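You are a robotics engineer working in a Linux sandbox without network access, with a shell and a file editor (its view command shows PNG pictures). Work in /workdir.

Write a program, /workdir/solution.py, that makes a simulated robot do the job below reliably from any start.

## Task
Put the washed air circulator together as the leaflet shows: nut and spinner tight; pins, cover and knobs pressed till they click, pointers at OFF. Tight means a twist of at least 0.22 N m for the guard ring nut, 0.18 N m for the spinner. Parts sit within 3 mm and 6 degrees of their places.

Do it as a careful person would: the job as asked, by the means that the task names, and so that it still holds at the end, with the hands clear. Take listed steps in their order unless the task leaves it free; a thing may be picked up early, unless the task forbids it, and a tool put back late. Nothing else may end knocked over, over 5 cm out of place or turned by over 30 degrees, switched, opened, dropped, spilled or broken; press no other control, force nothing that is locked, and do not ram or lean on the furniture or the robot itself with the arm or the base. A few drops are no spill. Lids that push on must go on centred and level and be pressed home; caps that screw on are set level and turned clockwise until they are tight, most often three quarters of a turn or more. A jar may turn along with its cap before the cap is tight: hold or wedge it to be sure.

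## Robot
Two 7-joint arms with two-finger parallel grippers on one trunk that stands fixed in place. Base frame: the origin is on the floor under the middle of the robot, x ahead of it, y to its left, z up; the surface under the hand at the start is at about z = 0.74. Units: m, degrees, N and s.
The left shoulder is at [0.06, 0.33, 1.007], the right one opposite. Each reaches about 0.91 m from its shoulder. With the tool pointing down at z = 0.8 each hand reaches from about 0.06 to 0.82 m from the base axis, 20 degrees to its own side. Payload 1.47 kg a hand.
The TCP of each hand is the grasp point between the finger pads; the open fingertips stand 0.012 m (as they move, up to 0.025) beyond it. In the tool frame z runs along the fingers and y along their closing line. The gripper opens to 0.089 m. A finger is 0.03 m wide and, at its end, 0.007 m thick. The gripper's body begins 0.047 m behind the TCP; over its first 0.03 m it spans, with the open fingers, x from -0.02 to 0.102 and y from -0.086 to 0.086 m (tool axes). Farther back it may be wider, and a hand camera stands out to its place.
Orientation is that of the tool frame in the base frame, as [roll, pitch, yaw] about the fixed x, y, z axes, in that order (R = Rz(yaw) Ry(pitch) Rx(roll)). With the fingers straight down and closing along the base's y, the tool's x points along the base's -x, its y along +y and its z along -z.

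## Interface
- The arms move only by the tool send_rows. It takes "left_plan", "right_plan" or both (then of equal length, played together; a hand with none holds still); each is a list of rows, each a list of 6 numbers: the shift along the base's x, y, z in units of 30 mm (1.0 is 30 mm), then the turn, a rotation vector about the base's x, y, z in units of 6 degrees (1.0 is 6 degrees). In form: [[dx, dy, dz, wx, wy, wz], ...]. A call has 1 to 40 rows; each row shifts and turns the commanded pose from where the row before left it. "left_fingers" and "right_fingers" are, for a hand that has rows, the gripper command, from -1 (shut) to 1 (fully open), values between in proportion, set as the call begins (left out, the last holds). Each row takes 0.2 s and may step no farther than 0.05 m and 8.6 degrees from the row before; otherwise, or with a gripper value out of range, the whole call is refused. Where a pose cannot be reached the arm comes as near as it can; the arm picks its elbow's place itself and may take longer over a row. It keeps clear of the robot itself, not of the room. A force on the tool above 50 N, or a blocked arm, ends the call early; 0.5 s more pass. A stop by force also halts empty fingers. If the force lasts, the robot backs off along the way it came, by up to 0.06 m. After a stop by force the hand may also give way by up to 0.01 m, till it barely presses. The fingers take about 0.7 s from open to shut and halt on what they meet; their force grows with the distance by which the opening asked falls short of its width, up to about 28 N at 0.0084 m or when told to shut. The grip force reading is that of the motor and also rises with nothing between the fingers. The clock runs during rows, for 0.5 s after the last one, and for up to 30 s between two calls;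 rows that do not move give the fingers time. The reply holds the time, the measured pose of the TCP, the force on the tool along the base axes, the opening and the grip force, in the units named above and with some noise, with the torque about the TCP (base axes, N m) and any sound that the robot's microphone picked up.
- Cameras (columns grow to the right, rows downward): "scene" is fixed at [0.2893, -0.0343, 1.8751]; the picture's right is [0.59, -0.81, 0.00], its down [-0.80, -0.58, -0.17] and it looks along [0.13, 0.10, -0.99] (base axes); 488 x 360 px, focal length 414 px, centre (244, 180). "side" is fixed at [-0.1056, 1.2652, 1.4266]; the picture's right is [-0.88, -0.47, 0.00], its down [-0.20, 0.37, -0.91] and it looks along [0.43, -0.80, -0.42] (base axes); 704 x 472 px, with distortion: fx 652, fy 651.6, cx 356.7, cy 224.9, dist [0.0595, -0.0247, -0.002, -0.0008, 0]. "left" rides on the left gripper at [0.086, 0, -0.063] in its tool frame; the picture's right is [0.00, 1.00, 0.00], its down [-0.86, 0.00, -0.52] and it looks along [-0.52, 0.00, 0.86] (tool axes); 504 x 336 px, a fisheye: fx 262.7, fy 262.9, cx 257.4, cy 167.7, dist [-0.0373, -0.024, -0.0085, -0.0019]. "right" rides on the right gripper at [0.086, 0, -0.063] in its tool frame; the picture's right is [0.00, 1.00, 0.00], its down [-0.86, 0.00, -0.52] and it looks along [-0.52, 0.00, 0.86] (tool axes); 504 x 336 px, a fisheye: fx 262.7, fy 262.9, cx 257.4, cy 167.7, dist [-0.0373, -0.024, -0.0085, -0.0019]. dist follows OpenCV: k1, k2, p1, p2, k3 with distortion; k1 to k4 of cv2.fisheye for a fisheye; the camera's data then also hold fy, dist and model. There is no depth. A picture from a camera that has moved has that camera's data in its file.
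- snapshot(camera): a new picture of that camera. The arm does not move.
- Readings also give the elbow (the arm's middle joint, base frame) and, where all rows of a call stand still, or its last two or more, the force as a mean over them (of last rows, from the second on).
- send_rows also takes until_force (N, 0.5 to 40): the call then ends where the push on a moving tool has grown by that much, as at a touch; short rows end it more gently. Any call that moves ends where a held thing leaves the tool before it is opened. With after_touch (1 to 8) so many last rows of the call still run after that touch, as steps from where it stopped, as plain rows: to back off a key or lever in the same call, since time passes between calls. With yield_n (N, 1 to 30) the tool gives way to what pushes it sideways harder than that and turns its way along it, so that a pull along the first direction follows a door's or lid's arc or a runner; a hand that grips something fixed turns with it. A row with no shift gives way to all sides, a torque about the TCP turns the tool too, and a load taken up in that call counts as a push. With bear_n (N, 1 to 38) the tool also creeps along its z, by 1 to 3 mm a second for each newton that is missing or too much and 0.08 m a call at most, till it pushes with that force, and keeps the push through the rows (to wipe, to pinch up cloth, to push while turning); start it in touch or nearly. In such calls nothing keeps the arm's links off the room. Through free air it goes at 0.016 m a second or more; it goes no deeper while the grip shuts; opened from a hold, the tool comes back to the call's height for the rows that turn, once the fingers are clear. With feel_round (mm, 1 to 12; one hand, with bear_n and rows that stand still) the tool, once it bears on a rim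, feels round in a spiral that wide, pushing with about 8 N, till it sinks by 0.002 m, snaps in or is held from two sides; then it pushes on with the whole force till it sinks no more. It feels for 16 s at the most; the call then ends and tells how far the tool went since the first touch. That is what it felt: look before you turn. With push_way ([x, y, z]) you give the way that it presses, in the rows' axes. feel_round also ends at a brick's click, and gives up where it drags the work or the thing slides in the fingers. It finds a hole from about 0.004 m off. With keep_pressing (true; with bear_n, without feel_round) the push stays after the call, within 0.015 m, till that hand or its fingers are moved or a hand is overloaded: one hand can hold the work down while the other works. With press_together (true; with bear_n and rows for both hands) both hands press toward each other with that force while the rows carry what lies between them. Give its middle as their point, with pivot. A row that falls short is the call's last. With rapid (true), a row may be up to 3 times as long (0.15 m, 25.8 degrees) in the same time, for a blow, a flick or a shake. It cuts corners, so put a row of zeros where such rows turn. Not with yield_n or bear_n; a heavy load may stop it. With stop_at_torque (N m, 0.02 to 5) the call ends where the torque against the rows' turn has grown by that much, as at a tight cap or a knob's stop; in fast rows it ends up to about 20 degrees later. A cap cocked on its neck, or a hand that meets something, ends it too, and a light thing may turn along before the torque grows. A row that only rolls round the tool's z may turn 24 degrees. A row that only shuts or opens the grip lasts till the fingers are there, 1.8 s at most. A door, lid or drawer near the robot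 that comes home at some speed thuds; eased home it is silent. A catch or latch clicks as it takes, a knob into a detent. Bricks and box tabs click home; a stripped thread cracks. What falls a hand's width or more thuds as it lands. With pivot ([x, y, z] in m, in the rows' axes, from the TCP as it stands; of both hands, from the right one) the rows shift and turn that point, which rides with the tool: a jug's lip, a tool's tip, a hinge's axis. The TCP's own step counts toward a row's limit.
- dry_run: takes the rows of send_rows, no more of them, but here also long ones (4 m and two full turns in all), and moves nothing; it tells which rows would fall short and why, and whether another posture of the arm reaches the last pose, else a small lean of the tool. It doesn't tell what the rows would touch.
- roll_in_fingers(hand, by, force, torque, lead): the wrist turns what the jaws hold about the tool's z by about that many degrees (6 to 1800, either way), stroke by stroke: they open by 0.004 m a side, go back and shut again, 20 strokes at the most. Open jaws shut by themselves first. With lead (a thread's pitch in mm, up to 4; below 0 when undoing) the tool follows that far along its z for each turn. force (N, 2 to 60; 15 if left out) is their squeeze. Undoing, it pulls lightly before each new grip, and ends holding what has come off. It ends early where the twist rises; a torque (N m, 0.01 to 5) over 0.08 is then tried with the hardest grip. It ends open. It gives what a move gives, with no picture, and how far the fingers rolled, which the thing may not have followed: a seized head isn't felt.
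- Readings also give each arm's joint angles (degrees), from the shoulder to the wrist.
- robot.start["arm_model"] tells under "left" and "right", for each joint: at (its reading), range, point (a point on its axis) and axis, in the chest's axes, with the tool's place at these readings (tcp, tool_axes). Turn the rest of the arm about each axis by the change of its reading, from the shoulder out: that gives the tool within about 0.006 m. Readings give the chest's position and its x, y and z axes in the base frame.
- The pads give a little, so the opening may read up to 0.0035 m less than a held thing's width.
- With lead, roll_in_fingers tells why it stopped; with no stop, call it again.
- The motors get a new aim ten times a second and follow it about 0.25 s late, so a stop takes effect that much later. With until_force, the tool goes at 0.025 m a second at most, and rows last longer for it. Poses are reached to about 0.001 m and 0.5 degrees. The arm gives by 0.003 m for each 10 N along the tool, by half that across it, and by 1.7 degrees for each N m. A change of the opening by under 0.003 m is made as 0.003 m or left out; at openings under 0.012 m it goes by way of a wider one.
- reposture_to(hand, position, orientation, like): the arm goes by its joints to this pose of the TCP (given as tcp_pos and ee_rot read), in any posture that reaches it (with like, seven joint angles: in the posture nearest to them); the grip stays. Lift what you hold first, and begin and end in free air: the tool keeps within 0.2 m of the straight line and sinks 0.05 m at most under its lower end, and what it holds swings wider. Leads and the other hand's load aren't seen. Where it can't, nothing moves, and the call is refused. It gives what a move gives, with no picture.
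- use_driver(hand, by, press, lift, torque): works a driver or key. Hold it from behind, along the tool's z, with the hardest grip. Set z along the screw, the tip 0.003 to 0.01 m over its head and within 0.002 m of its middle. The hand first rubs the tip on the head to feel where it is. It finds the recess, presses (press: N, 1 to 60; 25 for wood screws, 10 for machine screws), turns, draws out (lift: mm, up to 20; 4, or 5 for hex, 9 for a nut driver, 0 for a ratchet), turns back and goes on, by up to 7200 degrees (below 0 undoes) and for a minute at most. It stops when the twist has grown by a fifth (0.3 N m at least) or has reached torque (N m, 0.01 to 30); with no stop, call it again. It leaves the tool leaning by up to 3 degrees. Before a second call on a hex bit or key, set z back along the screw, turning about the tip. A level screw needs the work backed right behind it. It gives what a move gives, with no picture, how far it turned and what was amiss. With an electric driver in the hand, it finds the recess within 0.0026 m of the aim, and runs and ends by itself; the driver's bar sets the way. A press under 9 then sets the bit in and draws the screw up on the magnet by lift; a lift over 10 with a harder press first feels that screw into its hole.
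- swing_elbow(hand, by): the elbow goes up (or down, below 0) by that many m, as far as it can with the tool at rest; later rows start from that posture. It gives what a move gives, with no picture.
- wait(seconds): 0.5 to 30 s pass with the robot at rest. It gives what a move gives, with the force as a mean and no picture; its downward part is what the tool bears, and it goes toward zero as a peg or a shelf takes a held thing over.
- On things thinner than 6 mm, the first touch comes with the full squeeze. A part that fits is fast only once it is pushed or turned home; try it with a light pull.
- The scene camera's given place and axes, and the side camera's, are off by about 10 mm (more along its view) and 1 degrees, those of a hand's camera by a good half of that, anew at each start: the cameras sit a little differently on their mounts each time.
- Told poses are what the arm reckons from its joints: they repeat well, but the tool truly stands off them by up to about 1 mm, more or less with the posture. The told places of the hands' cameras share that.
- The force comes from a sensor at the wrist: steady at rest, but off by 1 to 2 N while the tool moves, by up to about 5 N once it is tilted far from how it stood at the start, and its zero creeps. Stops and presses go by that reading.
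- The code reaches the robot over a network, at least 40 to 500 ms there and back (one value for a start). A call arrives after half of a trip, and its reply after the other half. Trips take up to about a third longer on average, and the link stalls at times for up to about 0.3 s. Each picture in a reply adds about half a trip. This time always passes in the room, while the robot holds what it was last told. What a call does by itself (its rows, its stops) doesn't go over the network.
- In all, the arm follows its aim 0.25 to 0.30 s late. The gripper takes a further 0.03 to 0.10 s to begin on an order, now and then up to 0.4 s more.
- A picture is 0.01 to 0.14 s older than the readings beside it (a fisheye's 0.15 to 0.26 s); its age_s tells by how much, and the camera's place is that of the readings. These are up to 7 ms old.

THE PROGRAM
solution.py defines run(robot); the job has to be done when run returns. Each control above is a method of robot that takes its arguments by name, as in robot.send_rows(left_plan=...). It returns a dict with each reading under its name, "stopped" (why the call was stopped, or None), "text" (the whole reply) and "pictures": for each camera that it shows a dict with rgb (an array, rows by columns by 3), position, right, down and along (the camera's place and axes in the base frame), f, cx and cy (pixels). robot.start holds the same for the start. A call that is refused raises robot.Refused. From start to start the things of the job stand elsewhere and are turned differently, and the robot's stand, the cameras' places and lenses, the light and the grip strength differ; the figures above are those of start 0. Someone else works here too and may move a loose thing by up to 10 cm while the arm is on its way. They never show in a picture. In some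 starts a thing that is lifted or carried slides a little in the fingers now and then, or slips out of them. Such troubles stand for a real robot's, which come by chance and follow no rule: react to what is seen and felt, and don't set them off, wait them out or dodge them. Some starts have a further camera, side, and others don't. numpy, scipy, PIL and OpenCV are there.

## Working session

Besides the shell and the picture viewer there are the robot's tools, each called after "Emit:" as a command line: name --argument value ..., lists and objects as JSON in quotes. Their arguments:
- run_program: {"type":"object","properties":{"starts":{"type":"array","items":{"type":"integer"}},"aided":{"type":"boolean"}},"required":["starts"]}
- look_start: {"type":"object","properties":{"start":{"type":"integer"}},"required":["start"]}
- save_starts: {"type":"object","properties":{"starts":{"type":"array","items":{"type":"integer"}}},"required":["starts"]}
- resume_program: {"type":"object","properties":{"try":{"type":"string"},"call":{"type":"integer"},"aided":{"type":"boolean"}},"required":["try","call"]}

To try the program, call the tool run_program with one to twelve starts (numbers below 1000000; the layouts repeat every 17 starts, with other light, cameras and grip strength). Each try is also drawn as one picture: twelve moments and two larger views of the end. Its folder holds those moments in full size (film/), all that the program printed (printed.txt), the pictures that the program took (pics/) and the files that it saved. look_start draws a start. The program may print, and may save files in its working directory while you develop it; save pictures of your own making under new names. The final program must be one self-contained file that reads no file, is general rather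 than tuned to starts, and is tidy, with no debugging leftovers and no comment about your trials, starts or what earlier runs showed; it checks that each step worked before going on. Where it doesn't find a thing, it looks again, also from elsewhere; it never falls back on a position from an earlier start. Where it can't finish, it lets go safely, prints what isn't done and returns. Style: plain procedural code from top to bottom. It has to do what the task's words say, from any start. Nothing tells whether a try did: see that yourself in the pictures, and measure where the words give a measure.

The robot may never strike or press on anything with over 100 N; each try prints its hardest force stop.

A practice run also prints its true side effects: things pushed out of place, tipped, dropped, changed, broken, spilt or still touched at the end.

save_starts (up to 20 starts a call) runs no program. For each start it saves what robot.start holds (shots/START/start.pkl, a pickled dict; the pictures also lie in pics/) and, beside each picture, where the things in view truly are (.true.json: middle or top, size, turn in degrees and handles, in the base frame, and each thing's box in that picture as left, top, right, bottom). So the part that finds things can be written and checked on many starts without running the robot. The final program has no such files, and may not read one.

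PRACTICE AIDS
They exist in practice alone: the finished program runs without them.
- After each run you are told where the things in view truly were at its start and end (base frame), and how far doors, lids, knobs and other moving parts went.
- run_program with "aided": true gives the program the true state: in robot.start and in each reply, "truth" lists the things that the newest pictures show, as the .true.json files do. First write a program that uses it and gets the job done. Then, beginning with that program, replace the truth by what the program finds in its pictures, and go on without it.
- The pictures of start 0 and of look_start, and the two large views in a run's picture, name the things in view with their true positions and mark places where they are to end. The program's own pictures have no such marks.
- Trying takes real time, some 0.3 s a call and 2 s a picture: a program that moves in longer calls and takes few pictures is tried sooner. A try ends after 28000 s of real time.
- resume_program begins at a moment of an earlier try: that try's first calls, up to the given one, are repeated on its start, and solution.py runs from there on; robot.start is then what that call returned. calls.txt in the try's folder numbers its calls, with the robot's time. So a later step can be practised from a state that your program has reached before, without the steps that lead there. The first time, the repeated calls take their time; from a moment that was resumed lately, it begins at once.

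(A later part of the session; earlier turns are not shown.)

```bash
cd /workdir && cat src/j_pins.py src/k_job.py dev/tail.py dev/v.py dev/sh.py dev/mk.sh
```

```text
# ---------------------------------------------------------------- the pins

PINS = [name for name in PARTS if kind(name) == 'pin']
HEAD = 0.020 * UP


def sockets():
    return [frame for name, frame in where.items() if kind(name) == 'socket']


def study_pins(hand, name):
    """Looks closely at a pin, and at the sockets and other pins that lie near it."""
    call_on(hand)
    point = apply(where[name], HEAD)
    views = [look(hand, point, 0.17, turn, lean) for turn, lean in ((40, 48), (-40, 48), (0, 22))]
    for other in [other for other in where if kind(other) == 'socket' and length(where[other][:3, 3] - point) < 0.1]:
        frame, share = fit('socket', where[other], views, SLIDE, (5, 3, 2))
        if share > 0.5:
            where[other] = frame
    for other in [pin for pin in set(PINS) - fixed if pin in where and length(apply(where[pin], HEAD) - point) < 0.07]:
        head = apply(where[other], HEAD)
        guesses = [lying(upright(*head[:2], floor(head), yaw)) for yaw in range(0, 360, 30)]
        guesses += [raised(frame, 0.003) for frame in sockets() if length((frame[:3, 3] - head)[:2]) < 0.02]
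        frame, share = max((refit('pin', guess, views, (8, 5, 3, 2)) for guess in guesses), key=lambda found: found[1])
        if share > 0.4:
            where[other] = frame
        elif other == name:
            del where[name]
            raise Setback('the pin is not where it was')


def level(frame):
    """The frame of a lying pin without its tilt and roll."""
    head = apply(frame, HEAD)
    return lying(upright(*head[:2], head[2] - 0.007, heading(frame[:3, 2])))


def slanted_grips():
    """Tool frames, in a lying pin's frame, that take its head from so far behind that it can be turned upright."""
    grips = [tips_at(np.array([0.002, 0, 0.0015]), 180, lean, 0.014, -0.015) for lean in (57, 62, 52)]
    return inverse(lying(np.eye(4))) @ np.array(grips)


def any_grip(name, hands, dice):
    """The hand, tool frame, width and depth that get round a lying pin best, whichever way it then sits in the fingers."""
    ring = toward(np.arange(0, 360, 30.0))
    skin = apply(where[name], np.vstack([(0.007 if z > 0.012 else 0.00275) * ring + z * UP for z in np.arange(0.00025, 0.027, 0.00325)]))
    head, way = apply(where[name], HEAD), heading(where[name][:3, 2])
    options = []
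    for _ in range(1200):
        turn = dice.choice([dice.uniform(0, 360), 90 * dice.integers(4)])
        lean, deep = dice.choice([0, dice.uniform(0, 45)]), dice.choice([0.0055, 0.003, -0.0015], p=[0.5, 0.3, 0.2])
        frame = tips_at(head - deep * UP, way + turn, lean, 0.02, dice.uniform(-0.018, 0.014 - lean / 2000))
        points, middle, tip = apply(inverse(frame), skin), apply(inverse(frame), head + max(0.002 - deep, 0) * UP), fingertip(0.02)
        cover = min(0.015 - abs(middle[0]), tip - middle[2])
        if cover > 0.0012:
            across = points[(abs(points[:, 0]) < 0.0165) & (points[:, 2] < tip + 0.003), 1]
            width = max(np.ptp(across), 0.014)
            frame = frame @ upright(y=(across.max() + across.min()) / 2, z=tip - fingertip(width))
            weakness = 0.4 * abs(np.sin(np.radians(2 * turn))) + 0.1 * abs(np.sin(np.radians(turn))) + 0.3 * (deep < 0) - 60 * min(cover, 0.005)
            options.append((weakness + lean / 200 + burden(crowding(frame, width, width + 0.004, [name], 0.003)), frame, width, deep))
    frames = np.array([option[1] for option in options])
    costs = np.array([0.5 * burden(strain(hand, frames)) + [option[0] for option in options] for hand in hands])
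    return (hands[costs.min(1).argmin()],) + options[costs.min(0).argmin()][1:]


def lay_out(name, dice):
    """Takes a lying pin from wherever it is and lays it in the open, with its stem pointing away from the right arm."""
    near_right = strain('right', tool_frame([*apply(where[name], HEAD)[:2], 0.78, bearing('right', where[name][:3, 3]), 20])) < 0.9
    hand = 'right' if near_right else 'left'
    _, frame, width, deep = any_grip(name, [hand], dice)
    grip, slanted = inverse(level(where[name])) @ frame, slanted_grips()[0]
    points = [apply(where['tray 1'], (x, y, 0.004)) for x in (-0.03, 0.02, 0.07) for y in (-0.07, 0, 0.07)]
    turns_off = np.array([0, 15, -15, 30, -30, 60, -60, 90, -90, 135, -135, 180])
    spots = np.array([lying(upright(*point, bearing('right', point) + 180 + turn)) for point in points for turn in turns_off])
    costs = 3 * burden(strain(hand, spots @ grip), crowding(spots @ grip, width, width + 0.02, [name]))
    costs += np.minimum(burden(strain('right', spots @ slanted), crowding(spots @ slanted, 0.014, 0.04, [name])), 8)
    spot = spots[np.argmin(costs + np.tile(abs(turns_off), len(points)) / 30)]
    call_on(hand)
    fingers(hand, width + 0.004)
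    travel(hand, raised(frame, 0.04))
    grasp(hand, name, frame, width, deep + 0.0028, 0.002)
    lift(hand, 0.03)
    travel(hand, raised(spot @ grip, 0.025))
    settle(hand, raised(spot @ grip, 0.012))
    bear_down(hand, raised(spot @ grip, -0.004), 2)
    let_go(hand)
    where[name] = spot


def stand_up(name, dice):
    """Stands a lying pin in a free socket."""
    taken = [frame[:3, 3] for pin, frame in where.items() if pin in PINS and stands(frame)]
    free = [frame for frame in sockets() if all(length(frame[:3, 3] - point) > 0.015 for point in taken)]
    seats = np.vstack([all_round(raised(frame, 0.010)) for frame in free])
    for _ in range(3):
        measured, where[name] = where[name], level(where[name])
        cost, hand, grip, seat = choose(name, slanted_grips(), seats, ['right'])
        if cost < 3.2 and abs(measured[2, 2]) < 0.08:
            pick(hand, name, grip)
            insert(hand, seat, 0.006, 0.0025)
            let_go(hand)
            where[name] = raised(seat, -0.007)
            return
        where[name] = measured
        lay_out(name, dice)
        study_pins('right', name)
    raise Setback('the pin does not come to lie in the open')


def next_pin():
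    """Looks for the loose pins and names the handiest: one that stands, else the one with most room round it."""
    find(next(pin for pin in PINS if pin not in fixed))
    loose = [pin for pin in PINS if pin in where and pin not in fixed]
    ring = 0.02 * toward(np.arange(0, 360, 30.0))
    name = max(loose, key=lambda pin: stands(where[pin]) + np.minimum(clearance(apply(where[pin], HEAD) + ring, [pin]), 0.01).mean())
    first = next(pin for pin in PINS if pin not in fixed)
    where[first], where[name] = where[name], where[first]
    return first


# ---------------------------------------------------------------- the job

def install(name, seats, depth, slack=0.002):
    """Takes a part from where it was last seen to one of its seats, which are given in the body's frame."""
    _, hand, grip, seat = choose(name, upright_grips(kind(name)), where['body'] @ seats)
    if not hand:
        raise Setback(f'there is no way to take the {kind(name)}')
    seat = inverse(where['body']) @ seat
    locate(hand)
    pick(hand, name, grip)
    insert(hand, where['body'] @ seat, depth, slack)
    let_go(hand)
    where[name] = where['body'] @ seat
    fixed.add(name)
    return hand


def fit_knob(number):
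    name, stem = f'knob {number}', STEMS[number - 1]
    if name not in fixed:
        find(name)
        hand = install(name, upright(*stem, 0.028)[None], 0.010)
        read_pointer(where[name], look(hand, apply(where[name], 0.017 * UP), 0.16, 0, 40))
    press(name, on_body(*stem, 0.0445)[:3, 3])


def fit_rear_guard():
    find('rear guard')
    hand = install('rear guard', upright(z=0.100)[None], 0.018)
    where['rear guard'] = fit('rear guard', where['rear guard'], two_views(hand, 0.12), FLAT)[0]


def fit_nut():
    if 'nut' not in fixed:
        find('nut')
        install('nut', all_round(upright(z=0.110)), 0.008)
    tighten('nut', 0.0013, 0.109, 0.22)
    where['nut'] = on_body(z=0.103)


def fit_impeller():
    find('impeller')
    install('impeller', all_round(upright(z=0.124)), 0.037)


def fit_spinner():
    if 'spinner' not in fixed:
        find('spinner')
        install('spinner', all_round(upright(z=0.157)), 0.004, 0.0015)
    tighten('spinner', 0.0012, 0.155, 0.18)
    where['spinner'] = on_body(z=0.150)


def fit_front_guard():
    find('front guard')
    hand = install('front guard', (inverse(where['body']) @ raised(where['rear guard'], 0.036))[None], 0.005)
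    where['front guard'] = fit('front guard', where['front guard'], two_views(hand, 0.14), FLAT)[0]


def fit_pin(number, dice):
    name = next_pin()
    study_pins('right', name)
    if not stands(where[name]):
        stand_up(name, dice)
        study_pins('right', name)
    seat = inverse(where['body']) @ where['front guard'] @ upright(*LUGS[number - 1], 0.001)
    install(name, all_round(seat), 0.008)


def fit_cover():
    if 'cover' not in fixed:
        find('cover')
        install('cover', all_round(inverse(where['body']) @ raised(where['front guard'], 0.048)), 0.006, 0.004)
    press('cover', apply(where['cover'], 0.018 * UP))


def run(robot):
    link['robot'] = robot
    note(robot.start)
    fixed.add('body')
    dice = np.random.default_rng(0)
    for hand in HANDS:
        aim[hand], mount[hand] = tool(hand), np.zeros(6)
    find_body()
    for hand in HANDS:
        calibrate(hand)
        survey(hand)
    fit_knob(1)
    fit_knob(2)
    fit_rear_guard()
    fit_nut()
    fit_impeller()
    fit_spinner()
    fit_front_guard()
    for number in (1, 2, 3):
        fit_pin(number, dice)
    for pin in PINS:
        press(pin, apply(where[pin], 0.025 * UP))
    fit_cover()
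    for hand in HANDS:
        park(hand)


# ======================= development log (not part of the program)
import pickle, functools, time, traceback
DEV = dict(log=open('log.txt', 'w'), snaps=[], depth=0, truth=[], calls=0)
np.set_printoptions(precision=1, suppress=True, linewidth=200)
DEV_NAMES={'fan body':'body','rear guard':'rear guard','fan impeller':'impeller','front guard':'front guard','guard ring nut':'nut','spinner':'spinner','centre cover':'cover','locking pin':'pin','control knob':'knob','guard tray':'tray','blade tray':'tray'}
def dlog(*a):
    print('%6.1f'%link['reply'].get('time_s',0) if 'reply' in link else '', '#%d'%DEV['calls'], ' '*DEV['depth'], *a, file=DEV['log']); DEV['log'].flush()
def dtruth(k,F):
    out=[]; k={'pointer':'knob','rim':'rear guard'}.get(k,k)
    for t in DEV['truth']:
        if DEV_NAMES.get(t['name'])!=k: continue
        c=np.array(t['centre'],float); h={'body':.161,'rear guard':.041,'front guard':.054,'knob':.0165,'nut':.014,'spinner':.018,'cover':.018,'impeller':.026,'pin':.027,'tray':.02}[k]
        off={'body':0.025,'rear guard':-0.0043,'front guard':0.009,'impeller':-0.0033}.get(k,0)
        mine=apply(F,[-off,0,h/2]); out.append((length(mine-c),'err %s true %s yaw %s/%.0f tilt %s/%.0f'%((mine-c)*1000,t['centre'],t['yaw'],heading(F[:3,2]) if F[2,2]<0.7 else heading(F[:3,0])-90,t['tilt'],np.degrees(np.arccos(np.clip(F[2,2],-1,1))))))
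    return min(out)[1] if out else ''
def dpose(F):
    p=tool_pose(F); return '(%.4f %.4f %.4f s%.0f l%.0f)'%tuple(p)
class DevRobot:
    def __init__(s,r): s.r=r; s.start=r.start; s.Refused=r.Refused
    def __getattr__(s,n):
        def f(**kw):
            DEV['calls']+=1
            r=getattr(s.r,n)(**kw)
            if n=='snapshot':
                p=dict(r['pictures'][kw['camera']]); DEV['truth']=r.get('truth') or []
                p.update(read={k:v for k,v in link['reply'].items() if k not in('pictures','text','truth')},truth=r.get('truth'),hand=kw['camera'],mount={h:m.copy() for h,m in mount.items()},where=dict(where),held=dict(held),call=DEV['calls'],fixed=set(fixed),bench=link.get('bench'),fast=set(fast),turns=dict(turns))
                p['rgb']=cv2.imencode('.jpg',p['rgb'],[cv2.IMWRITE_JPEG_QUALITY,97,cv2.IMWRITE_JPEG_SAMPLING_FACTOR,cv2.IMWRITE_JPEG_SAMPLING_FACTOR_444])[1]
                with open('snaps.pks','ab') as g: pickle.dump(p,g)
                return r
            h=kw.get('hand') or ('left' if 'left_plan' in kw else 'right'); old=link['reply']; link['reply']=r
            ex={k:v for k,v in r.items() if k not in('stopped','text','time_s','chest position','chest axes','truth','pictures','stops so far') and not k.startswith(('left','right','stopped in'))}
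            opts={k:v for k,v in kw.items() if not k.endswith('_plan') and k not in('hand','position','orientation','like')}
            dlog('.',n[:4],h[0],len(kw.get(h+'_plan',[])),opts or '',dpose(tool(h)),'F',r.get(h+'_mean force',r[h+'_wrist_force']),'Tz',r[h+'_torque'][2],'o',r[h+'_opening'],'q3 %.0f q7 %.0f'%tuple(r[h+'_joint angles'][i] for i in(2,6)),(r['stopped'] or '')[:150],ex or '')
            link['reply']=old
            return r
        return f
def dwrap(n,after=None):
    f=globals().get(n)
    if f is None: return
    @functools.wraps(f)
    def g(*a,**k):
        quiet=n in('fit','refit','choose')
        if not quiet: dlog('>',n,*[x for x in a if isinstance(x,(str,int,float))])
        DEV['depth']+=1
        try: r=f(*a,**k)
        except Exception as e: dlog('!',n,repr(e)); raise
        finally: DEV['depth']-=1
        if after: after(r,*a,**k)
        return r
    globals()[n]=g
def dfit(r,name,frame,views,*a,**k):
    if not DEV.get('mute'): dlog('fit',name,'moved',(r[0]-frame)[:3,3]*1000,'share %.2f'%r[1],dtruth(kind(name),r[0]))
def dmute(n):
    f=globals()[n]
    def g(*a,**k):
        DEV['mute']=True
        try: return f(*a,**k)
        finally: DEV['mute']=False
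    globals()[n]=g
dmute('sightings'); dmute('best_spot'); dmute('study_pins')
dwrap('study_pins',lambda r,h,n: [dlog('  ',p,dtruth('pin',where[p])) for p in PINS if p in where and p not in fixed])
dwrap('any_grip',lambda r,*a: dlog('  grip',r[0],dpose(r[1]),r[2:],'crowd',crowding(r[1],r[2],r[2]+0.004,[a[0]],0.003)))
dwrap('fit',dfit)
dwrap('choose',lambda r,*a,**k: dlog('choose',a[0],'cost %.2f'%r[0],*([r[1],dpose(where[a[0]]@r[2]),dpose(r[3]@r[2])] if r[1] else [])))
dwrap('survey',lambda r,*a,**k: dlog('  seen',*['%s(%.0f,%.0f)'%(n,*(1000*apply(inverse(where['body']),where[n][:3,3])[:2])) for n in PARTS if n in where and n not in fixed]))
dwrap('calibrate',lambda r,h: dlog('  mount',mount[h]*1000))
dwrap('regard',lambda r,h,**k: dlog('  in hand',held[h][1][:3,3]*1000,dtruth(kind(held[h][0]),load(h))))
for n in [n for n in list(globals()) if n.startswith('fit_')]+'pick insert let_go press tighten install find recover put_back stand_up lay_out locate grasp examine'.split(): dwrap(n)
dev_run=run
def run(robot):
    try: dev_run(DevRobot(robot))
    except Exception as e:
        dlog(traceback.format_exc()); print(repr(e))
import sys,pickle,glob,types,time,json,os
import numpy as np,cv2
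src=''.join(open(f).read() for f in sorted(glob.glob('/workdir/src/[a-z]_*.py')))
s=types.ModuleType('s'); exec(compile(src,'/tmp/all.py','exec'),s.__dict__); open('/tmp/all.py','w').write(src)
np.set_printoptions(precision=2,suppress=True,linewidth=200)
def load(d):
    P=pickle.load(open(d+'/snaps.pkl','rb')); S=int(d.rstrip('/').split('start')[-1])
    st=pickle.load(open(f'/workdir/shots/{S%17}/start.pkl','rb')); s.link['robot']=types.SimpleNamespace(start=st)
    V={}
    for n,p in P.items():
        h=p.get('hand','right'); s.note(p['read']); V[n]=s.view_of(h,p); V[n]['raw']=p['rgb']
    for h in s.HANDS: s.mount[h]=np.zeros(6)
    s.where.clear()
    return V
def overlay(v,name,frame,size=420,window=2,pad=8):
    pts,pix,ac,n=s.match(v,name,frame,window)
    tc=s.inverse(s.eye(v))@frame
    allp=s.edges(s.kind(name),s.inverse(tc)[:3,3])[0]; allp=allp[s.in_sight(v,s.apply(frame,allp))]
    if len(allp)<2: return np.zeros((size,size,3),np.uint8)
    U=s.project(v,s.apply(tc,allp)); u=s.project(v,s.apply(tc,pts))
    lo,hi=U.min(0)-pad,U.max(0)+pad; k=min(size/(hi-lo).max(),9); lo=(lo+hi)/2-size/k/2
    im=cv2.warpAffine(v['rgb'],np.array([[k,0,-lo[0]*k],[0,k,-lo[1]*k]]),(size,size),flags=cv2.INTER_CUBIC)
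    im=np.clip(im*min(2.0,235/max(np.percentile(im,99),1)),0,255).astype(np.uint8)
    for a in U: cv2.circle(im,tuple(np.round((a-lo)*k).astype(int)),1,(255,0,255),-1)
    for a,b in zip(u,pix): cv2.circle(im,tuple(np.round((a-lo)*k).astype(int)),1,(255,0,0) if np.linalg.norm(a-b)>0.8 else (0,255,0),-1)
    return np.ascontiguousarray(im[::-1,::-1])
def label(im,t): cv2.putText(im,str(t),(4,im.shape[0]-6),0,0.5,(255,255,0),1); return im
def sheet(ims,f='/tmp/a.png',w=4):
    ims=list(ims)
    while len(ims)%w: ims.append(np.zeros_like(ims[0]))
    cv2.imwrite(f,np.vstack([np.hstack(ims[i:i+w]) for i in range(0,len(ims),w)])[...,::-1])
def xyw(F): return np.r_[F[:3,3]*1000,s.heading(F[:3,0])]
from scipy.spatial.transform import Rotation
NAMES={'fan body':'body','rear guard':'rear guard','fan impeller':'impeller','front guard':'front guard','guard ring nut':'nut','spinner':'spinner','centre cover':'cover','locking pin':'pin','control knob':'knob','guard tray':'tray','blade tray':'tray'}
def truth_frames(T):
    out=[]
    for t in T:
        k=NAMES.get(t['name'])
        if not k: continue
        c=np.array(t['centre'],float); yaw=t['yaw']+90; z=t['foot_top_z'][0]
        off={'body':0.025,'rear guard':-0.0043,'front guard':0.009}.get(k,0)
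        F=s.upright(c[0],c[1],z,yaw)@s.upright(off)
        if k=='pin' and t['tilt']>45:
            F=s.upright(*c,t['yaw'])@s.nudge(np.r_[0,0,0,0,np.radians(t['tilt']),0])@s.upright(z=-0.0135)
        out.append((k,F,t))
    return out
def calibrate(V,hands='LR'):
    for H in hands:
        vs=[V[f'{H}cal{i}'] for i in range(6)]
        B=[F for k,F,t in truth_frames(vs[2]['truth']) if k=='body'][0]
        F,q=s.fit('body',B,vs,s.FLAT,(20,14,9,6,4,3,2,2),calibrate=True); s.where['body']=F
def loadp(d):
    if not os.path.exists(d): d=glob.glob('/workdir/runs/%03d_start%s'%(int(d.split(':')[0]),d.split(':')[1]))[0]
    S=int(d.rstrip('/').split('start')[-1]); s.link['robot']=types.SimpleNamespace(start=pickle.load(open(f'/workdir/shots/{S%17}/start.pkl','rb')))
    P={}
    with open(d+'/snaps.pks','rb') as f:
        while True:
            try: p=pickle.load(f)
            except EOFError: break
            P[p['call']]=p
    return P
def use(p):
    p=dict(p,rgb=cv2.imdecode(p['rgb'],1)); s.note(p['read']); v=s.view_of(p['hand'],p); v['raw']=p['rgb']
    for k in ('mount','where','held','fixed'): getattr(s,k).clear(); getattr(s,k).update(p[k])
    s.link['bench']=p.get('bench',p['where'].get('body'))
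    return v
def nearest_truth(v,k,F):
    G=[g for kk,g,_ in truth_frames(v['truth'] or []) if kk==k]
    return min(G,key=lambda g:s.length((g-F)[:3,3])) if G else None
# python sh.py RUN:START call call ...   raw pictures
from v import *
ims=[]; P=None
for a in sys.argv[1:]:
    if ':' in a: P=loadp(a); r=a; continue
    if a=='z': Z=1; continue
    v=use(P[int(a)]); im=np.clip(v['raw']*min(2.5,235/np.percentile(v['raw'],99)),0,255).astype(np.uint8)[::-1,::-1]
    if 'z' in sys.argv: im=cv2.resize(im[20:188,120:372],None,fx=2,fy=2,interpolation=cv2.INTER_CUBIC)
    ims.append(label(np.ascontiguousarray(im),r+' #'+a))
sheet(ims,w=min(3,len(ims)))
cd /workdir; cat src/[a-z]_*.py dev/tail.py $@ > solution.py; python -c "import ast;ast.parse(open('solution.py').read())"
```

```bash
cd /workdir && ls runs | tail -12; tail -70 runs/020_start1/log.txt | cut -c1-220
```

```text
017_start3
017_start9
018_start9
019_start0
019_start1
019_start14
019_start3
020_start0
020_start1
020_start14
020_start3
020_start7
1133.5 #643     . send r 2  (0.5088 0.0998 0.9230 s9 l0) F [-0.2, 0.7, 4.1] Tz 0.0 o 0.0136 q3 9 q7 38  
1135.0 #644     . send r 4  (0.5093 0.1003 0.9250 s8 l-0) F [-1.6, -2.9, 2.4] Tz -0.05 o 0.0136 q3 9 q7 38  
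1136.2 #645     . send r 2  (0.5091 0.1001 0.9243 s8 l-0) F [0.2, -1.9, 2.5] Tz -0.03 o 0.0136 q3 9 q7 38  
1137.4 #646     . send r 2  (0.5091 0.1000 0.9239 s8 l-0) F [-0.4, -1.3, 3.5] Tz -0.03 o 0.0136 q3 9 q7 38  
1138.6 #647     . send r 2  (0.5087 0.0998 0.9233 s9 l0) F [0.4, 0.8, 3.7] Tz 0.0 o 0.0136 q3 9 q7 38  
1139.8 #648     . send r 2  (0.5086 0.0998 0.9228 s9 l0) F [0.2, 0.5, 4.6] Tz 0.0 o 0.0136 q3 9 q7 38  
1141.4 #649     . send r 4  (0.5090 0.1002 0.9244 s8 l-0) F [0.5, -2.2, 1.1] Tz -0.04 o 0.0136 q3 9 q7 38  
1142.6 #650     . send r 2  (0.5089 0.1001 0.9240 s9 l-0) F [0.5, -1.7, 3.0] Tz -0.03 o 0.0136 q3 9 q7 38  
1143.8 #651     . send r 2  (0.5087 0.0996 0.9236 s9 l0) F [1.3, 0.4, 3.3] Tz 0.0 o 0.0136 q3 9 q7 38  
1145.0 #652     . send r 2  (0.5087 0.0997 0.9227 s8 l-0) F [-0.6, -1.4, 5.1] Tz -0.03 o 0.0136 q3 9 q7 38  
1146.5 #653     . send r 4  (0.5074 0.1000 0.9250 s8 l-0) F [0.2, -1.2, 1.7] Tz -0.03 o 0.0136 q3 9 q7 38  
1147.7 #654     . send r 2  (0.5074 0.0999 0.9238 s8 l-0) F [-0.1, -0.7, 2.5] Tz -0.02 o 0.0136 q3 9 q7 38  
1148.8 #655     . send r 2  (0.5073 0.0998 0.9228 s9 l-0) F [-1.3, -0.6, 4.5] Tz -0.01 o 0.0136 q3 10 q7 38  
1150.4 #656     . send r 4  (0.5072 0.0998 0.9244 s9 l-0) F [-0.4, 1.1, 0.1] Tz 0.01 o 0.0136 q3 10 q7 38  
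1151.6 #657     . send r 2  (0.5071 0.0995 0.9235 s9 l-0) F [-0.8, 2.4, 2.8] Tz 0.03 o 0.0136 q3 10 q7 38  
1152.8 #658     . send r 2  (0.5072 0.0997 0.9230 s9 l-0) F [-1.5, 0.5, 4.1] Tz 0.0 o 0.0136 q3 10 q7 38  
1154.4 #659     . send r 4  (0.5076 0.0995 0.9249 s9 l-1) F [-2.0, 2.5, 0.6] Tz 0.03 o 0.0136 q3 10 q7 38  
1155.5 #660     . send r 2  (0.5074 0.0997 0.9239 s9 l-0) F [-1.9, 1.0, 2.8] Tz 0.01 o 0.0136 q3 10 q7 38  
1156.7 #661     . send r 2  (0.5074 0.0999 0.9232 s8 l-0) F [-2.4, 0.5, 4.4] Tz 0.0 o 0.0136 q3 9 q7 38  
1158.2 #662     . send r 4  (0.5078 0.0997 0.9250 s9 l-1) F [-3.9, 2.3, 1.7] Tz 0.02 o 0.0136 q3 10 q7 38  
1159.4 #663     . send r 2  (0.5074 0.0995 0.9239 s9 l-0) F [-2.5, 1.6, 2.7] Tz 0.02 o 0.0136 q3 10 q7 38  
1160.7 #664     . send r 2  (0.5073 0.0996 0.9234 s9 l-0) F [-1.7, 1.0, 3.0] Tz 0.01 o 0.0136 q3 10 q7 38  
1161.9 #665     . send r 2  (0.5072 0.0996 0.9232 s9 l-0) F [-0.7, 1.9, 3.7] Tz 0.02 o 0.0136 q3 10 q7 38  
1163.1 #666     . send r 2  (0.5071 0.0996 0.9225 s9 l0) F [-0.2, 1.6, 4.9] Tz 0.01 o 0.0136 q3 9 q7 38  
1164.6 #667     . send r 4  (0.5075 0.0994 0.9238 s9 l-1) F [-3.1, 1.1, 1.4] Tz 0.01 o 0.0136 q3 10 q7 38  
1165.8 #668     . send r 2  (0.5075 0.0995 0.9238 s9 l-1) F [-3.6, 0.0, 2.9] Tz 0.0 o 0.0136 q3 10 q7 38  
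1167.0 #669     . send r 2  (0.5072 0.0993 0.9233 s9 l-0) F [-0.9, 1.7, 3.5] Tz 0.02 o 0.0136 q3 10 q7 38  
1168.1 #670     . send r 2  (0.5074 0.0996 0.9231 s9 l-0) F [-2.2, 0.7, 4.4] Tz 0.0 o 0.0136 q3 10 q7 38  
1169.7 #671     . send r 4  (0.5087 0.0996 0.9244 s9 l-1) F [-4.4, 0.9, 1.1] Tz 0.01 o 0.0136 q3 10 q7 38  
1170.9 #672     . send r 2  (0.5086 0.0998 0.9243 s9 l-1) F [-4.3, -0.6, 3.8] Tz 0.0 o 0.0136 q3 10 q7 38  
1172.1 #673     . send r 2  (0.5083 0.0994 0.9236 s9 l-0) F [-1.5, 2.0, 3.1] Tz 0.02 o 0.0136 q3 10 q7 38  
1173.3 #674     . send r 2  (0.5083 0.0996 0.9233 s9 l-0) F [-2.1, 0.3, 3.9] Tz 0.0 o 0.0136 q3 10 q7 38  
1174.8 #675     . send r 4  (0.5101 0.1003 0.9251 s9 l-1) F [-4.1, -0.7, 2.0] Tz -0.01 o 0.0136 q3 9 q7 38  
1176.0 #676     . send r 2  (0.5099 0.1000 0.9248 s9 l-0) F [-2.6, 0.5, 2.5] Tz 0.01 o 0.0136 q3 10 q7 38  
1177.2 #677     . send r 2  (0.5098 0.1000 0.9238 s8 l-0) F [-2.1, 0.0, 3.1] Tz -0.01 o 0.0136 q3 9 q7 38  
1178.4 #678     . send r 2  (0.5096 0.0998 0.9235 s9 l-0) F [-0.7, 1.3, 3.7] Tz 0.0 o 0.0136 q3 9 q7 38  
1179.5 #679     . send r 2  (0.5095 0.0998 0.9230 s9 l0) F [-0.2, 0.7, 4.4] Tz 0.0 o 0.0136 q3 9 q7 38  
1181.1 #680     . send r 4  (0.5102 0.1004 0.9250 s9 l-1) F [-4.3, -2.8, 2.3] Tz -0.04 o 0.0136 q3 9 q7 38  
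1182.3 #681     . send r 2  (0.5097 0.1000 0.9239 s8 l-0) F [-1.9, -0.6, 2.7] Tz -0.01 o 0.0136 q3 9 q7 38  
1183.5 #682     . send r 2  (0.5097 0.0999 0.9236 s8 l-0) F [-1.6, -0.4, 3.3] Tz -0.01 o 0.0136 q3 9 q7 38  
1184.6 #683     . send r 2  (0.5097 0.0997 0.9233 s9 l-0) F [-0.3, 1.0, 4.0] Tz 0.0 o 0.0136 q3 9 q7 38  
1184.6 #683     ! insert Setback('the pin did not go into its place')
1184.6 #683    ! install Setback('the pin did not go into its place')
1184.6 #683   ! fit_pin Setback('the pin did not go into its place')
1184.6 #683  Traceback (most recent call last):
  File "solution.py", line 1309, in run
    try: dev_run(DevRobot(robot))
         ~~~~~~~^^^^^^^^^^^^^^^^^
  File "solution.py", line 1231, in run
    fit_pin(number, dice)
    ~~~~~~~^^^^^^^^^^^^^^
  File "solution.py", line 1283, in g
    try: r=f(*a,**k)
           ~^^^^^^^^
  File "solution.py", line 1202, in fit_pin
    install(name, all_round(seat), 0.008)
    ~~~~~~~^^^^^^^^^^^^^^^^^^^^^^^^^^^^^^
  File "solution.py", line 1283, in g
    try: r=f(*a,**k)
           ~^^^^^^^^
  File "solution.py", line 1146, in install
    insert(hand, where['body'] @ seat, depth, slack)
    ~~~~~~^^^^^^^^^^^^^^^^^^^^^^^^^^^^^^^^^^^^^^^^^^
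  File "solution.py", line 1283, in g
    try: r=f(*a,**k)
           ~^^^^^^^^
  File "solution.py", line 943, in insert
    raise Setback(f'the {kind(name)} did not go into its place')
<run_path>.Setback: the pin did not go into its place
```

```bash
cd /workdir && tail -50 runs/020_start0/log.txt | cut -c1-240; echo; echo ======; tail -45 runs/020_start7/log.txt | cut -c1-200
```

```text
1096.8 #562    . repo r 0  (0.3585 -0.2687 0.9261 s50 l12) F [-0.3, -0.4, 1.0] Tz 0.03 o 0.0888 q3 -1 q7 -48  
1098.2 #563    . send r 2  (0.3585 -0.2678 0.9265 s50 l12) F [-0.1, -0.3, 0.9] Tz 0.04 o 0.0888 q3 -1 q7 -48  
1102.4 #565    . send r 13  (0.3515 -0.2807 0.8892 s2 l12) F [-0.41, -0.33, 0.84] Tz 0.04 o 0.0888 q3 17 q7 -1  
1105.6 #567    . send r 8  (0.3547 -0.2789 0.8333 s10 l-4) F [-0.03, -0.14, 0.36] Tz 0.03 o 0.0888 q3 18 q7 -6  
1105.6 #568      pin 1 err [ 0.4 -0.4  0.1] true [0.344, -0.274, 0.751] yaw 29.0/-58 tilt 91/93
1105.6 #568      pin 2 err [-2.2 -2.  -2. ] true [0.293, -0.158, 0.753] yaw 59.0/-14 tilt 103/90
1105.6 #568      pin 3 err [ 0.1  0.4 -1.1] true [0.323, -0.232, 0.751] yaw 70.0/-16 tilt 91/89
1105.6 #568   > stand_up pin 1
1105.6 #568    choose pin 1 cost 40.00
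1105.6 #568    > lay_out pin 1
1105.6 #568     > any_grip pin 1
1105.6 #568       grip left (0.3454 -0.2759 0.7712 s-58 l3) (0.014, np.float64(0.0055)) crowd 0.0
1115.4 #569     . repo r 0  (0.4998 -0.3106 1.0001 s3 l5) F [-0.5, 0.1, 0.7] Tz 0.04 o 0.0888 q3 1 q7 -0  
1116.7 #570     . send r 2  (0.5001 -0.3089 1.0000 s3 l5) F [-0.2, -0.1, 0.8] Tz 0.03 o 0.0888 q3 1 q7 -0  
1118.0 #571     . send l 1 {'left_fingers': -0.5945945945945945} (0.3799 0.5004 1.0002 s25 l5) F [-0.16, -0.28, -0.06] Tz 0.02 o 0.0175 q3 -1 q7 -3  
1119.7 #572     . send l 1  (0.3797 0.5002 1.0216 s25 l5) F [0.2, -0.2, -0.5] Tz 0.03 o 0.0175 q3 -1 q7 -3  
1129.0 #574     . send l 40  (0.4418 -0.1705 1.0222 s-47 l3) F [0.0, 0.1, 0.2] Tz 0.02 o 0.0175 q3 33 q7 15  
1130.7 #575     . send l 17  (0.4203 -0.2117 1.0223 s-45 l5) F [14.6, 26.1, 0.7] Tz 2.88 o 0.0175 q3 33 q7 19  
1130.7 #575     ! lay_out Setback('the left arm was stopped on its way: out of reach')
1130.7 #575    ! stand_up Setback('the left arm was stopped on its way: out of reach')
1130.7 #575   ! fit_pin Setback('the left arm was stopped on its way: out of reach')
1130.7 #575  Traceback (most recent call last):
  File "solution.py", line 1309, in run
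    try: dev_run(DevRobot(robot))
         ~~~~~~~^^^^^^^^^^^^^^^^^
  File "solution.py", line 1231, in run
    fit_pin(number, dice)
    ~~~~~~~^^^^^^^^^^^^^^
  File "solution.py", line 1283, in g
    try: r=f(*a,**k)
           ~^^^^^^^^
  File "solution.py", line 1199, in fit_pin
    stand_up(name, dice)
    ~~~~~~~~^^^^^^^^^^^^
  File "solution.py", line 1283, in g
    try: r=f(*a,**k)
           ~^^^^^^^^
  File "solution.py", line 1120, in stand_up
    lay_out(name, dice)
    ~~~~~~~^^^^^^^^^^^^
  File "solution.py", line 1283, in g
    try: r=f(*a,**k)
           ~^^^^^^^^
  File "solution.py", line 1095, in lay_out
    travel(hand, raised(frame, 0.04))
    ~~~~~~^^^^^^^^^^^^^^^^^^^^^^^^^^^
  File "solution.py", line 346, in travel
    raise Setback(f'the {hand} arm was stopped on its way: {stop}')
<run_path>.Setback: the left arm was stopped on its way: out of reach


======
 396.7 #283      fit nut moved [-0.2 -0.1  0. ] share 0.30 err [-0.4  0.2  0. ] true [0.687, -0.08, 0.751] yaw -90.0/-91 tilt 0/0
 396.7 #283       in hand [-9.1 -0.5 26.3] err [-0.4  0.2 -0. ] true [0.687, -0.08, 0.751] yaw -90.0/-91 tilt 0/0
 398.8 #284     . send r 6  (0.6878 -0.0792 0.8016 s29 l16) F [0.0, -0.2, -1.4] Tz 0.01 o 0.0499 q3 1 q7 -10  
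 398.8 #284    > insert right 0.008 0.002
 403.8 #285     . send r 21  (0.6154 0.0914 0.8983 s29 l16) F [0.1, -0.1, -1.3] Tz 0.02 o 0.0499 q3 2 q7 12  
 403.8 #285     > regard right
 403.8 #286      fit nut moved [ 0.   0.  -0.1] share 0.25 err [-1.1  0.2  0.4] true [0.615, 0.091, 0.877] yaw -91.0/-91 tilt 0/0
 403.8 #286      fit nut moved [-0.  -0.   3.9] share 0.28 err [-1.1  0.2  0.4] true [0.615, 0.091, 0.877] yaw -91.0/-91 tilt 0/0
 403.8 #286      fit nut moved [ 0.   0.  -3.1] share 0.06 err [ -1.1   0.2 -10.6] true [0.615, 0.091, 0.877] yaw -91.0/-91 tilt 0/0
 403.8 #286      ! regard Setback('the nut does not sit right in the fingers')
 403.8 #286     ! insert Setback('the nut does not sit right in the fingers')
 403.8 #286    ! install Setback('the nut does not sit right in the fingers')
 403.8 #286   ! fit_nut Setback('the nut does not sit right in the fingers')
 403.8 #286  Traceback (most recent call last):
  File "solution.py", line 1309, in run
    try: dev_run(DevRobot(robot))
         ~~~~~~~^^^^^^^^^^^^^^^^^
  File "solution.py", line 1226, in run
    fit_nut()
    ~~~~~~~^^
  File "solution.py", line 1283, in g
    try: r=f(*a,**k)
           ~^^^^^^^^
  File "solution.py", line 1171, in fit_nut
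    install('nut', all_round(upright(z=0.110)), 0.008)
    ~~~~~~~^^^^^^^^^^^^^^^^^^^^^^^^^^^^^^^^^^^^^^^^^^^
  File "solution.py", line 1283, in g
    try: r=f(*a,**k)
           ~^^^^^^^^
  File "solution.py", line 1146, in install
    insert(hand, where['body'] @ seat, depth, slack)
    ~~~~~~^^^^^^^^^^^^^^^^^^^^^^^^^^^^^^^^^^^^^^^^^^
  File "solution.py", line 1283, in g
    try: r=f(*a,**k)
           ~^^^^^^^^
  File "solution.py", line 927, in insert
    regard(hand)
    ~~~~~~^^^^^^
  File "solution.py", line 1283, in g
    try: r=f(*a,**k)
           ~^^^^^^^^
  File "solution.py", line 883, in regard
    raise Setback(f'the {kind(name)} does not sit right in the fingers')
<run_path>.Setback: the nut does not sit right in the fingers
```

```bash
cd /workdir && awk '/fit_pin 1/{f=1} f' runs/020_start1/log.txt | head -90 | cut -c1-200
```

```text
1021.1 #567  > fit_pin 1
1021.1 #567   > find pin 1
1021.1 #567    > survey right 0
1022.5 #568     . send r 1  (0.5550 0.0990 1.0043 s-7 l37) F [0.0, 2.1, -0.4] Tz -0.21 o 0.0887 q3 -1 q7 79  
1025.2 #569     . repo r 0  (0.5137 -0.0806 1.0051 s29 l25) F [-0.2, 1.6, -0.2] Tz -0.1 o 0.0887 q3 -2 q7 0  
1026.5 #570     . send r 3  (0.5122 -0.0806 0.9544 s29 l25) F [0.0, 1.3, -0.2] Tz -0.07 o 0.0887 q3 -2 q7 1  
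1028.5 #572     . repo r 0  (0.4904 -0.2631 0.9550 s9 l25) F [-0.2, 1.8, -0.3] Tz -0.11 o 0.0887 q3 -0 q7 -0  
1029.8 #573     . send r 2  (0.4905 -0.2633 0.9552 s8 l25) F [-0.2, 1.9, -0.3] Tz -0.12 o 0.0887 q3 0 q7 1  
1029.8 #574     fit tray moved [0.4 0.2 0. ] share 0.78 err [-1.   0.7 -0. ] true [0.59, -0.195, 0.75] yaw -90.0/-90 tilt 0/0
1029.8 #574      seen cover(-64,-156) pin 1(-138,-385) pin 2(-75,-415) pin 3(-116,-319)
1029.8 #574   > study_pins right pin 1
1035.1 #575    . send r 13  (0.4522 -0.2381 0.8445 s56 l22) F [0.2, 1.13, -0.33] Tz -0.03 o 0.0887 q3 -28 q7 -75  
1039.6 #577    . repo r 0  (0.4421 -0.2030 0.8435 s-24 l22) F [-0.2, 1.4, -0.1] Tz -0.06 o 0.0887 q3 1 q7 81  
1040.8 #578    . send r 2  (0.4423 -0.2012 0.8449 s-24 l22) F [0.2, 1.3, -0.1] Tz -0.07 o 0.0887 q3 2 q7 80  
1044.4 #580    . send r 12  (0.4411 -0.2215 0.8443 s16 l22) F [-0.3, 1.22, -0.09] Tz -0.08 o 0.0887 q3 -21 q7 15  
1044.4 #581      pin 1 err [-0.7  0.5  0.5] true [0.47, -0.215, 0.76] yaw -90.0/-90 tilt 0/0
1044.4 #581      pin 2 err [-1.   0.2  0. ] true [0.504, -0.327, 0.751] yaw 14.0/-72 tilt 91/90
1044.4 #581      pin 3 err [-1.   0.6 -0. ] true [0.452, -0.285, 0.751] yaw 54.0/-31 tilt 91/90
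1044.4 #581   > install pin 1 0.008
1044.4 #581    choose pin 1 cost 0.05 right (0.4615 -0.2223 0.7893 s45 l0) (0.5094 0.1004 0.9193 s8 l0)
1044.4 #581    > locate right
1049.4 #582     . repo r 0  (0.6014 0.0390 0.9866 s83 l37) F [0.6, 0.8, 0.0] Tz 0.05 o 0.0887 q3 2 q7 -80  
1050.7 #583     . send r 2  (0.6019 0.0379 0.9864 s83 l37) F [0.0, 0.8, 0.3] Tz -0.01 o 0.0887 q3 2 q7 -80  
1055.2 #585     . repo r 0  (0.5555 0.0982 0.9869 s-7 l37) F [-0.4, 2.0, -0.1] Tz -0.18 o 0.0887 q3 -0 q7 80  
1056.4 #586     . send r 2  (0.5555 0.0981 0.9869 s-8 l37) F [-0.2, 2.2, -0.1] Tz -0.2 o 0.0887 q3 -0 q7 80  
1056.4 #587     fit front guard moved [ 0.1 -0.   0.3] share 0.92 err [-0.2  0.2  0.3] true [0.609, 0.091, 0.903] yaw -97.0/-97 tilt 0/0
1056.4 #587    > pick right pin 1
1058.4 #588     . send r 1 {'right_fingers': -0.5045045045045046} (0.5552 0.0983 0.9866 s-8 l37) F [-0.33, 2.04, -0.26] Tz -0.17 o 0.0217 q3 -0 q7 80  
1059.6 #589     . send r 1  (0.5551 0.0982 0.9938 s-8 l37) F [-0.4, 2.1, -0.2] Tz -0.19 o 0.0217 q3 -0 q7 80  
1062.7 #590     . repo r 0  (0.4609 -0.2223 0.9948 s45 l0) F [0.2, 0.7, 0.0] Tz 0.0 o 0.0217 q3 -2 q7 -30  
1065.0 #591     . send r 8  (0.4619 -0.2219 0.8332 s45 l0) F [-0.2, 0.6, 0.5] Tz 0.0 o 0.0217 q3 -1 q7 -30  
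1065.0 #592     fit pin 1 moved [ 0.  -0.1  0. ] share 0.78 err [-0.7  0.4  0.5] true [0.47, -0.215, 0.76] yaw -90.0/-90 tilt 0/0
1065.0 #592     > grasp right pin 1 0.014
1067.2 #593      . send r 5  (0.4619 -0.2230 0.8112 s45 l-0) F [0.06, 0.47, 0.21] Tz 0.0 o 0.0217 q3 -1 q7 -30  
1068.5 #594      . send r 2  (0.4620 -0.2229 0.8074 s45 l-0) F [0.2, 0.4, 0.4] Tz 0.01 o 0.0217 q3 -1 q7 -30  
1069.7 #595      . send r 2  (0.4614 -0.2220 0.8031 s45 l-0) F [0.0, 0.3, 0.4] Tz 0.01 o 0.0217 q3 -1 q7 -30  
1070.8 #596      . send r 2  (0.4611 -0.2221 0.7999 s45 l-0) F [0.1, 0.7, 0.2] Tz 0.01 o 0.0217 q3 -1 q7 -30  
1072.0 #597      . send r 2  (0.4620 -0.2230 0.7957 s45 l-0) F [0.0, 0.8, 0.4] Tz 0.0 o 0.0217 q3 -1 q7 -30  
1073.2 #598      . send r 2  (0.4612 -0.2221 0.7916 s45 l-0) F [0.1, 0.4, 0.4] Tz -0.01 o 0.0217 q3 -1 q7 -30  
1074.4 #599      . send r 2  (0.4614 -0.2223 0.7894 s45 l-0) F [0.0, 0.6, 0.7] Tz 0.0 o 0.0217 q3 -1 q7 -30  
1075.6 #600      . send r 1 {'right_fingers': -1.0} (0.4614 -0.2222 0.7895 s45 l-0) F [-0.02, 0.66, 0.59] Tz 0.0 o 0.0136 q3 -1 q7 -30  
1075.6 #600     > regard right
1075.6 #601      fit pin moved [-0.5  0.5  0. ] share 0.64 err [-0.1 -0.  -0.5] true [0.469, -0.214, 0.761] yaw -90.0/-90 tilt 1/0
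1075.6 #601       in hand [11.4 -0.4 42.4] err [-0.1 -0.  -0.5] true [0.469, -0.214, 0.761] yaw -90.0/-90 tilt 1/0
1077.9 #602     . send r 6  (0.4621 -0.2227 0.8196 s45 l-0) F [0.1, 0.4, 0.6] Tz -0.01 o 0.0136 q3 -1 q7 -30  
1077.9 #602    > insert right 0.008 0.002
1084.5 #603     . send r 27  (0.5100 0.0993 0.9396 s9 l-1) F [-0.2, 0.8, 0.2] Tz 0.0 o 0.0136 q3 9 q7 38  
1084.5 #603     > regard right
1084.5 #604      fit pin moved [0.  0.  0.9] share 1.00 err [-0.3  0.2  0.4] true [0.521, 0.101, 0.911] yaw -127.0/-127 tilt 1/0
1084.5 #604      fit pin moved [0.  0.  4.9] share 1.00 err [-0.2  0.2  0.5] true [0.521, 0.101, 0.911] yaw -127.0/-127 tilt 1/0
1084.5 #604      fit pin moved [0.  0.  8.9] share 0.96 err [-0.2  0.3  0.5] true [0.521, 0.101, 0.911] yaw -127.0/-127 tilt 1/0
1084.5 #604       in hand [11.4 -0.4 41.5] err [-0.3  0.2  0.4] true [0.521, 0.101, 0.911] yaw -127.0/-127 tilt 1/0
1086.3 #605     . send r 3  (0.5093 0.1003 0.9313 s9 l-0) F [-0.07, 0.87, 0.29] Tz 0.0 o 0.0136 q3 9 q7 38  
1087.5 #606     . send r 2  (0.5093 0.1003 0.9294 s9 l-0) F [-0.3, 0.7, 0.3] Tz 0.01 o 0.0136 q3 9 q7 38  
1088.7 #607     . send r 2  (0.5097 0.0997 0.9270 s8 l-0) F [-0.2, 0.7, 0.2] Tz 0.0 o 0.0136 q3 9 q7 38  
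1089.9 #608     . send r 2  (0.5096 0.0998 0.9256 s9 l-0) F [-0.5, 0.4, 0.4] Tz -0.01 o 0.0136 q3 9 q7 38  
1091.0 #609     . send r 2  (0.5096 0.0998 0.9252 s8 l-0) F [-1.2, -0.3, 2.6] Tz 0.0 o 0.0136 q3 9 q7 38  
1092.2 #610     . send r 2  (0.5096 0.0998 0.9237 s8 l-0) F [-1.0, -0.3, 3.4] Tz 0.0 o 0.0136 q3 9 q7 38  
1093.4 #611     . send r 2  (0.5094 0.0996 0.9234 s9 l0) F [0.0, 0.9, 4.1] Tz 0.01 o 0.0136 q3 9 q7 38  
1093.4 #611     > regard right
1093.4 #612      fit pin moved [ 0.   0.  -0.3] share 0.81 err [-0.5  0.8  0. ] true [0.521, 0.101, 0.895] yaw -127.0/-127 tilt 4/0
1093.4 #612      fit pin moved [-0.  -0.   3.6] share 0.73 err [-0.6  0.8  0. ] true [0.521, 0.101, 0.895] yaw -127.0/-127 tilt 4/0
1093.4 #612      fit pin moved [-0.  -0.   1.2] share 0.36 err [-0.6  0.8 -6.4] true [0.521, 0.101, 0.895] yaw -127.0/-127 tilt 4/0
1093.4 #612       in hand [11.4 -0.4 41.9] err [-0.5  0.8  0. ] true [0.521, 0.101, 0.895] yaw -127.0/-127 tilt 4/0
1095.4 #613     . send r 4  (0.5098 0.0998 0.9244 s8 l-0) F [-1.9, -1.3, 1.4] Tz -0.02 o 0.0136 q3 9 q7 38  
1096.6 #614     . send r 2  (0.5097 0.0997 0.9240 s8 l-0) F [-1.6, -0.9, 3.2] Tz -0.01 o 0.0136 q3 9 q7 38  
1097.7 #615     . send r 2  (0.5095 0.0998 0.9238 s8 l-0) F [-1.7, -0.9, 3.4] Tz -0.02 o 0.0136 q3 9 q7 38  
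1098.9 #616     . send r 2  (0.5093 0.0996 0.9233 s9 l0) F [-0.1, 0.9, 3.8] Tz 0.0 o 0.0136 q3 9 q7 38  
1100.0 #617     . send r 2  (0.5094 0.0997 0.9230 s9 l-0) F [-0.3, 0.5, 5.0] Tz 0.0 o 0.0136 q3 9 q7 38  
1101.6 #618     . send r 4  (0.5096 0.0999 0.9248 s9 l-0) F [-0.6, -2.2, 0.9] Tz -0.03 o 0.0136 q3 9 q7 38  
1102.8 #619     . send r 2  (0.5095 0.0999 0.9244 s9 l-0) F [-0.1, -2.1, 2.7] Tz -0.04 o 0.0136 q3 9 q7 38  
1103.9 #620     . send r 2  (0.5094 0.0999 0.9234 s9 l0) F [0.2, -0.3, 3.6] Tz -0.01 o 0.0136 q3 9 q7 38  
1105.1 #621     . send r 2  (0.5094 0.0998 0.9231 s9 l-0) F [-0.5, 0.1, 4.8] Tz -0.01 o 0.0136 q3 9 q7 38  
1106.7 #622     . send r 4  (0.5094 0.1000 0.9249 s8 l-0) F [1.8, -0.8, 1.2] Tz -0.02 o 0.0136 q3 9 q7 38  
1107.8 #623     . send r 2  (0.5094 0.0998 0.9241 s8 l-0) F [0.9, -1.5, 3.0] Tz -0.03 o 0.0136 q3 9 q7 38  
1109.0 #624     . send r 2  (0.5093 0.1000 0.9234 s8 l-0) F [-0.2, -1.3, 4.4] Tz -0.03 o 0.0136 q3 9 q7 38  
1110.6 #625     . send r 4  (0.5083 0.0998 0.9251 s8 l-0) F [1.2, 0.1, 1.3] Tz -0.01 o 0.0136 q3 9 q7 38  
1111.8 #626     . send r 2  (0.5086 0.0995 0.9243 s8 l-0) F [0.4, 0.1, 2.5] Tz -0.01 o 0.0136 q3 9 q7 38  
1113.0 #627     . send r 2  (0.5085 0.0996 0.9235 s9 l-0) F [-1.1, 0.4, 4.1] Tz -0.01 o 0.0136 q3 9 q7 38  
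1114.5 #628     . send r 4  (0.5088 0.0994 0.9247 s9 l-0) F [-1.4, 2.4, 0.2] Tz 0.02 o 0.0136 q3 10 q7 38  
1115.8 #629     . send r 2  (0.5085 0.0994 0.9242 s9 l-0) F [-1.6, 1.3, 2.8] Tz 0.01 o 0.0136 q3 9 q7 38  
1116.9 #630     . send r 2  (0.5086 0.0996 0.9232 s8 l-0) F [-2.3, 0.6, 4.2] Tz 0.01 o 0.0136 q3 9 q7 38  
1118.5 #631     . send r 4  (0.5090 0.0995 0.9243 s9 l-1) F [-2.6, 0.2, 0.1] Tz -0.01 o 0.0136 q3 10 q7 38  
1119.7 #632     . send r 2  (0.5090 0.0996 0.9242 s9 l-1) F [-4.2, -1.2, 3.5] Tz -0.02 o 0.0136 q3 9 q7 38  
1120.8 #633     . send r 2  (0.5085 0.0994 0.9235 s9 l-0) F [-1.0, 0.9, 3.1] Tz 0.0 o 0.0136 q3 9 q7 38  
1122.1 #634     . send r 2  (0.5084 0.0994 0.9231 s9 l-0) F [-1.1, 0.7, 4.2] Tz 0.0 o 0.0136 q3 9 q7 38  
1123.7 #635     . send r 4  (0.5092 0.1002 0.9250 s8 l-1) F [-4.1, -3.5, 2.5] Tz -0.05 o 0.0136 q3 9 q7 38  
1124.8 #636     . send r 2  (0.5089 0.1000 0.9238 s8 l-0) F [-1.1, -1.4, 2.7] Tz -0.02 o 0.0136 q3 9 q7 38  
1126.0 #637     . send r 2  (0.5089 0.0998 0.9235 s8 l-0) F [-1.4, -0.4, 3.4] Tz -0.02 o 0.0136 q3 9 q7 38  
1127.2 #638     . send r 2  (0.5090 0.0996 0.9232 s8 l-0) F [-1.8, -0.7, 4.4] Tz -0.02 o 0.0136 q3 9 q7 38  
```

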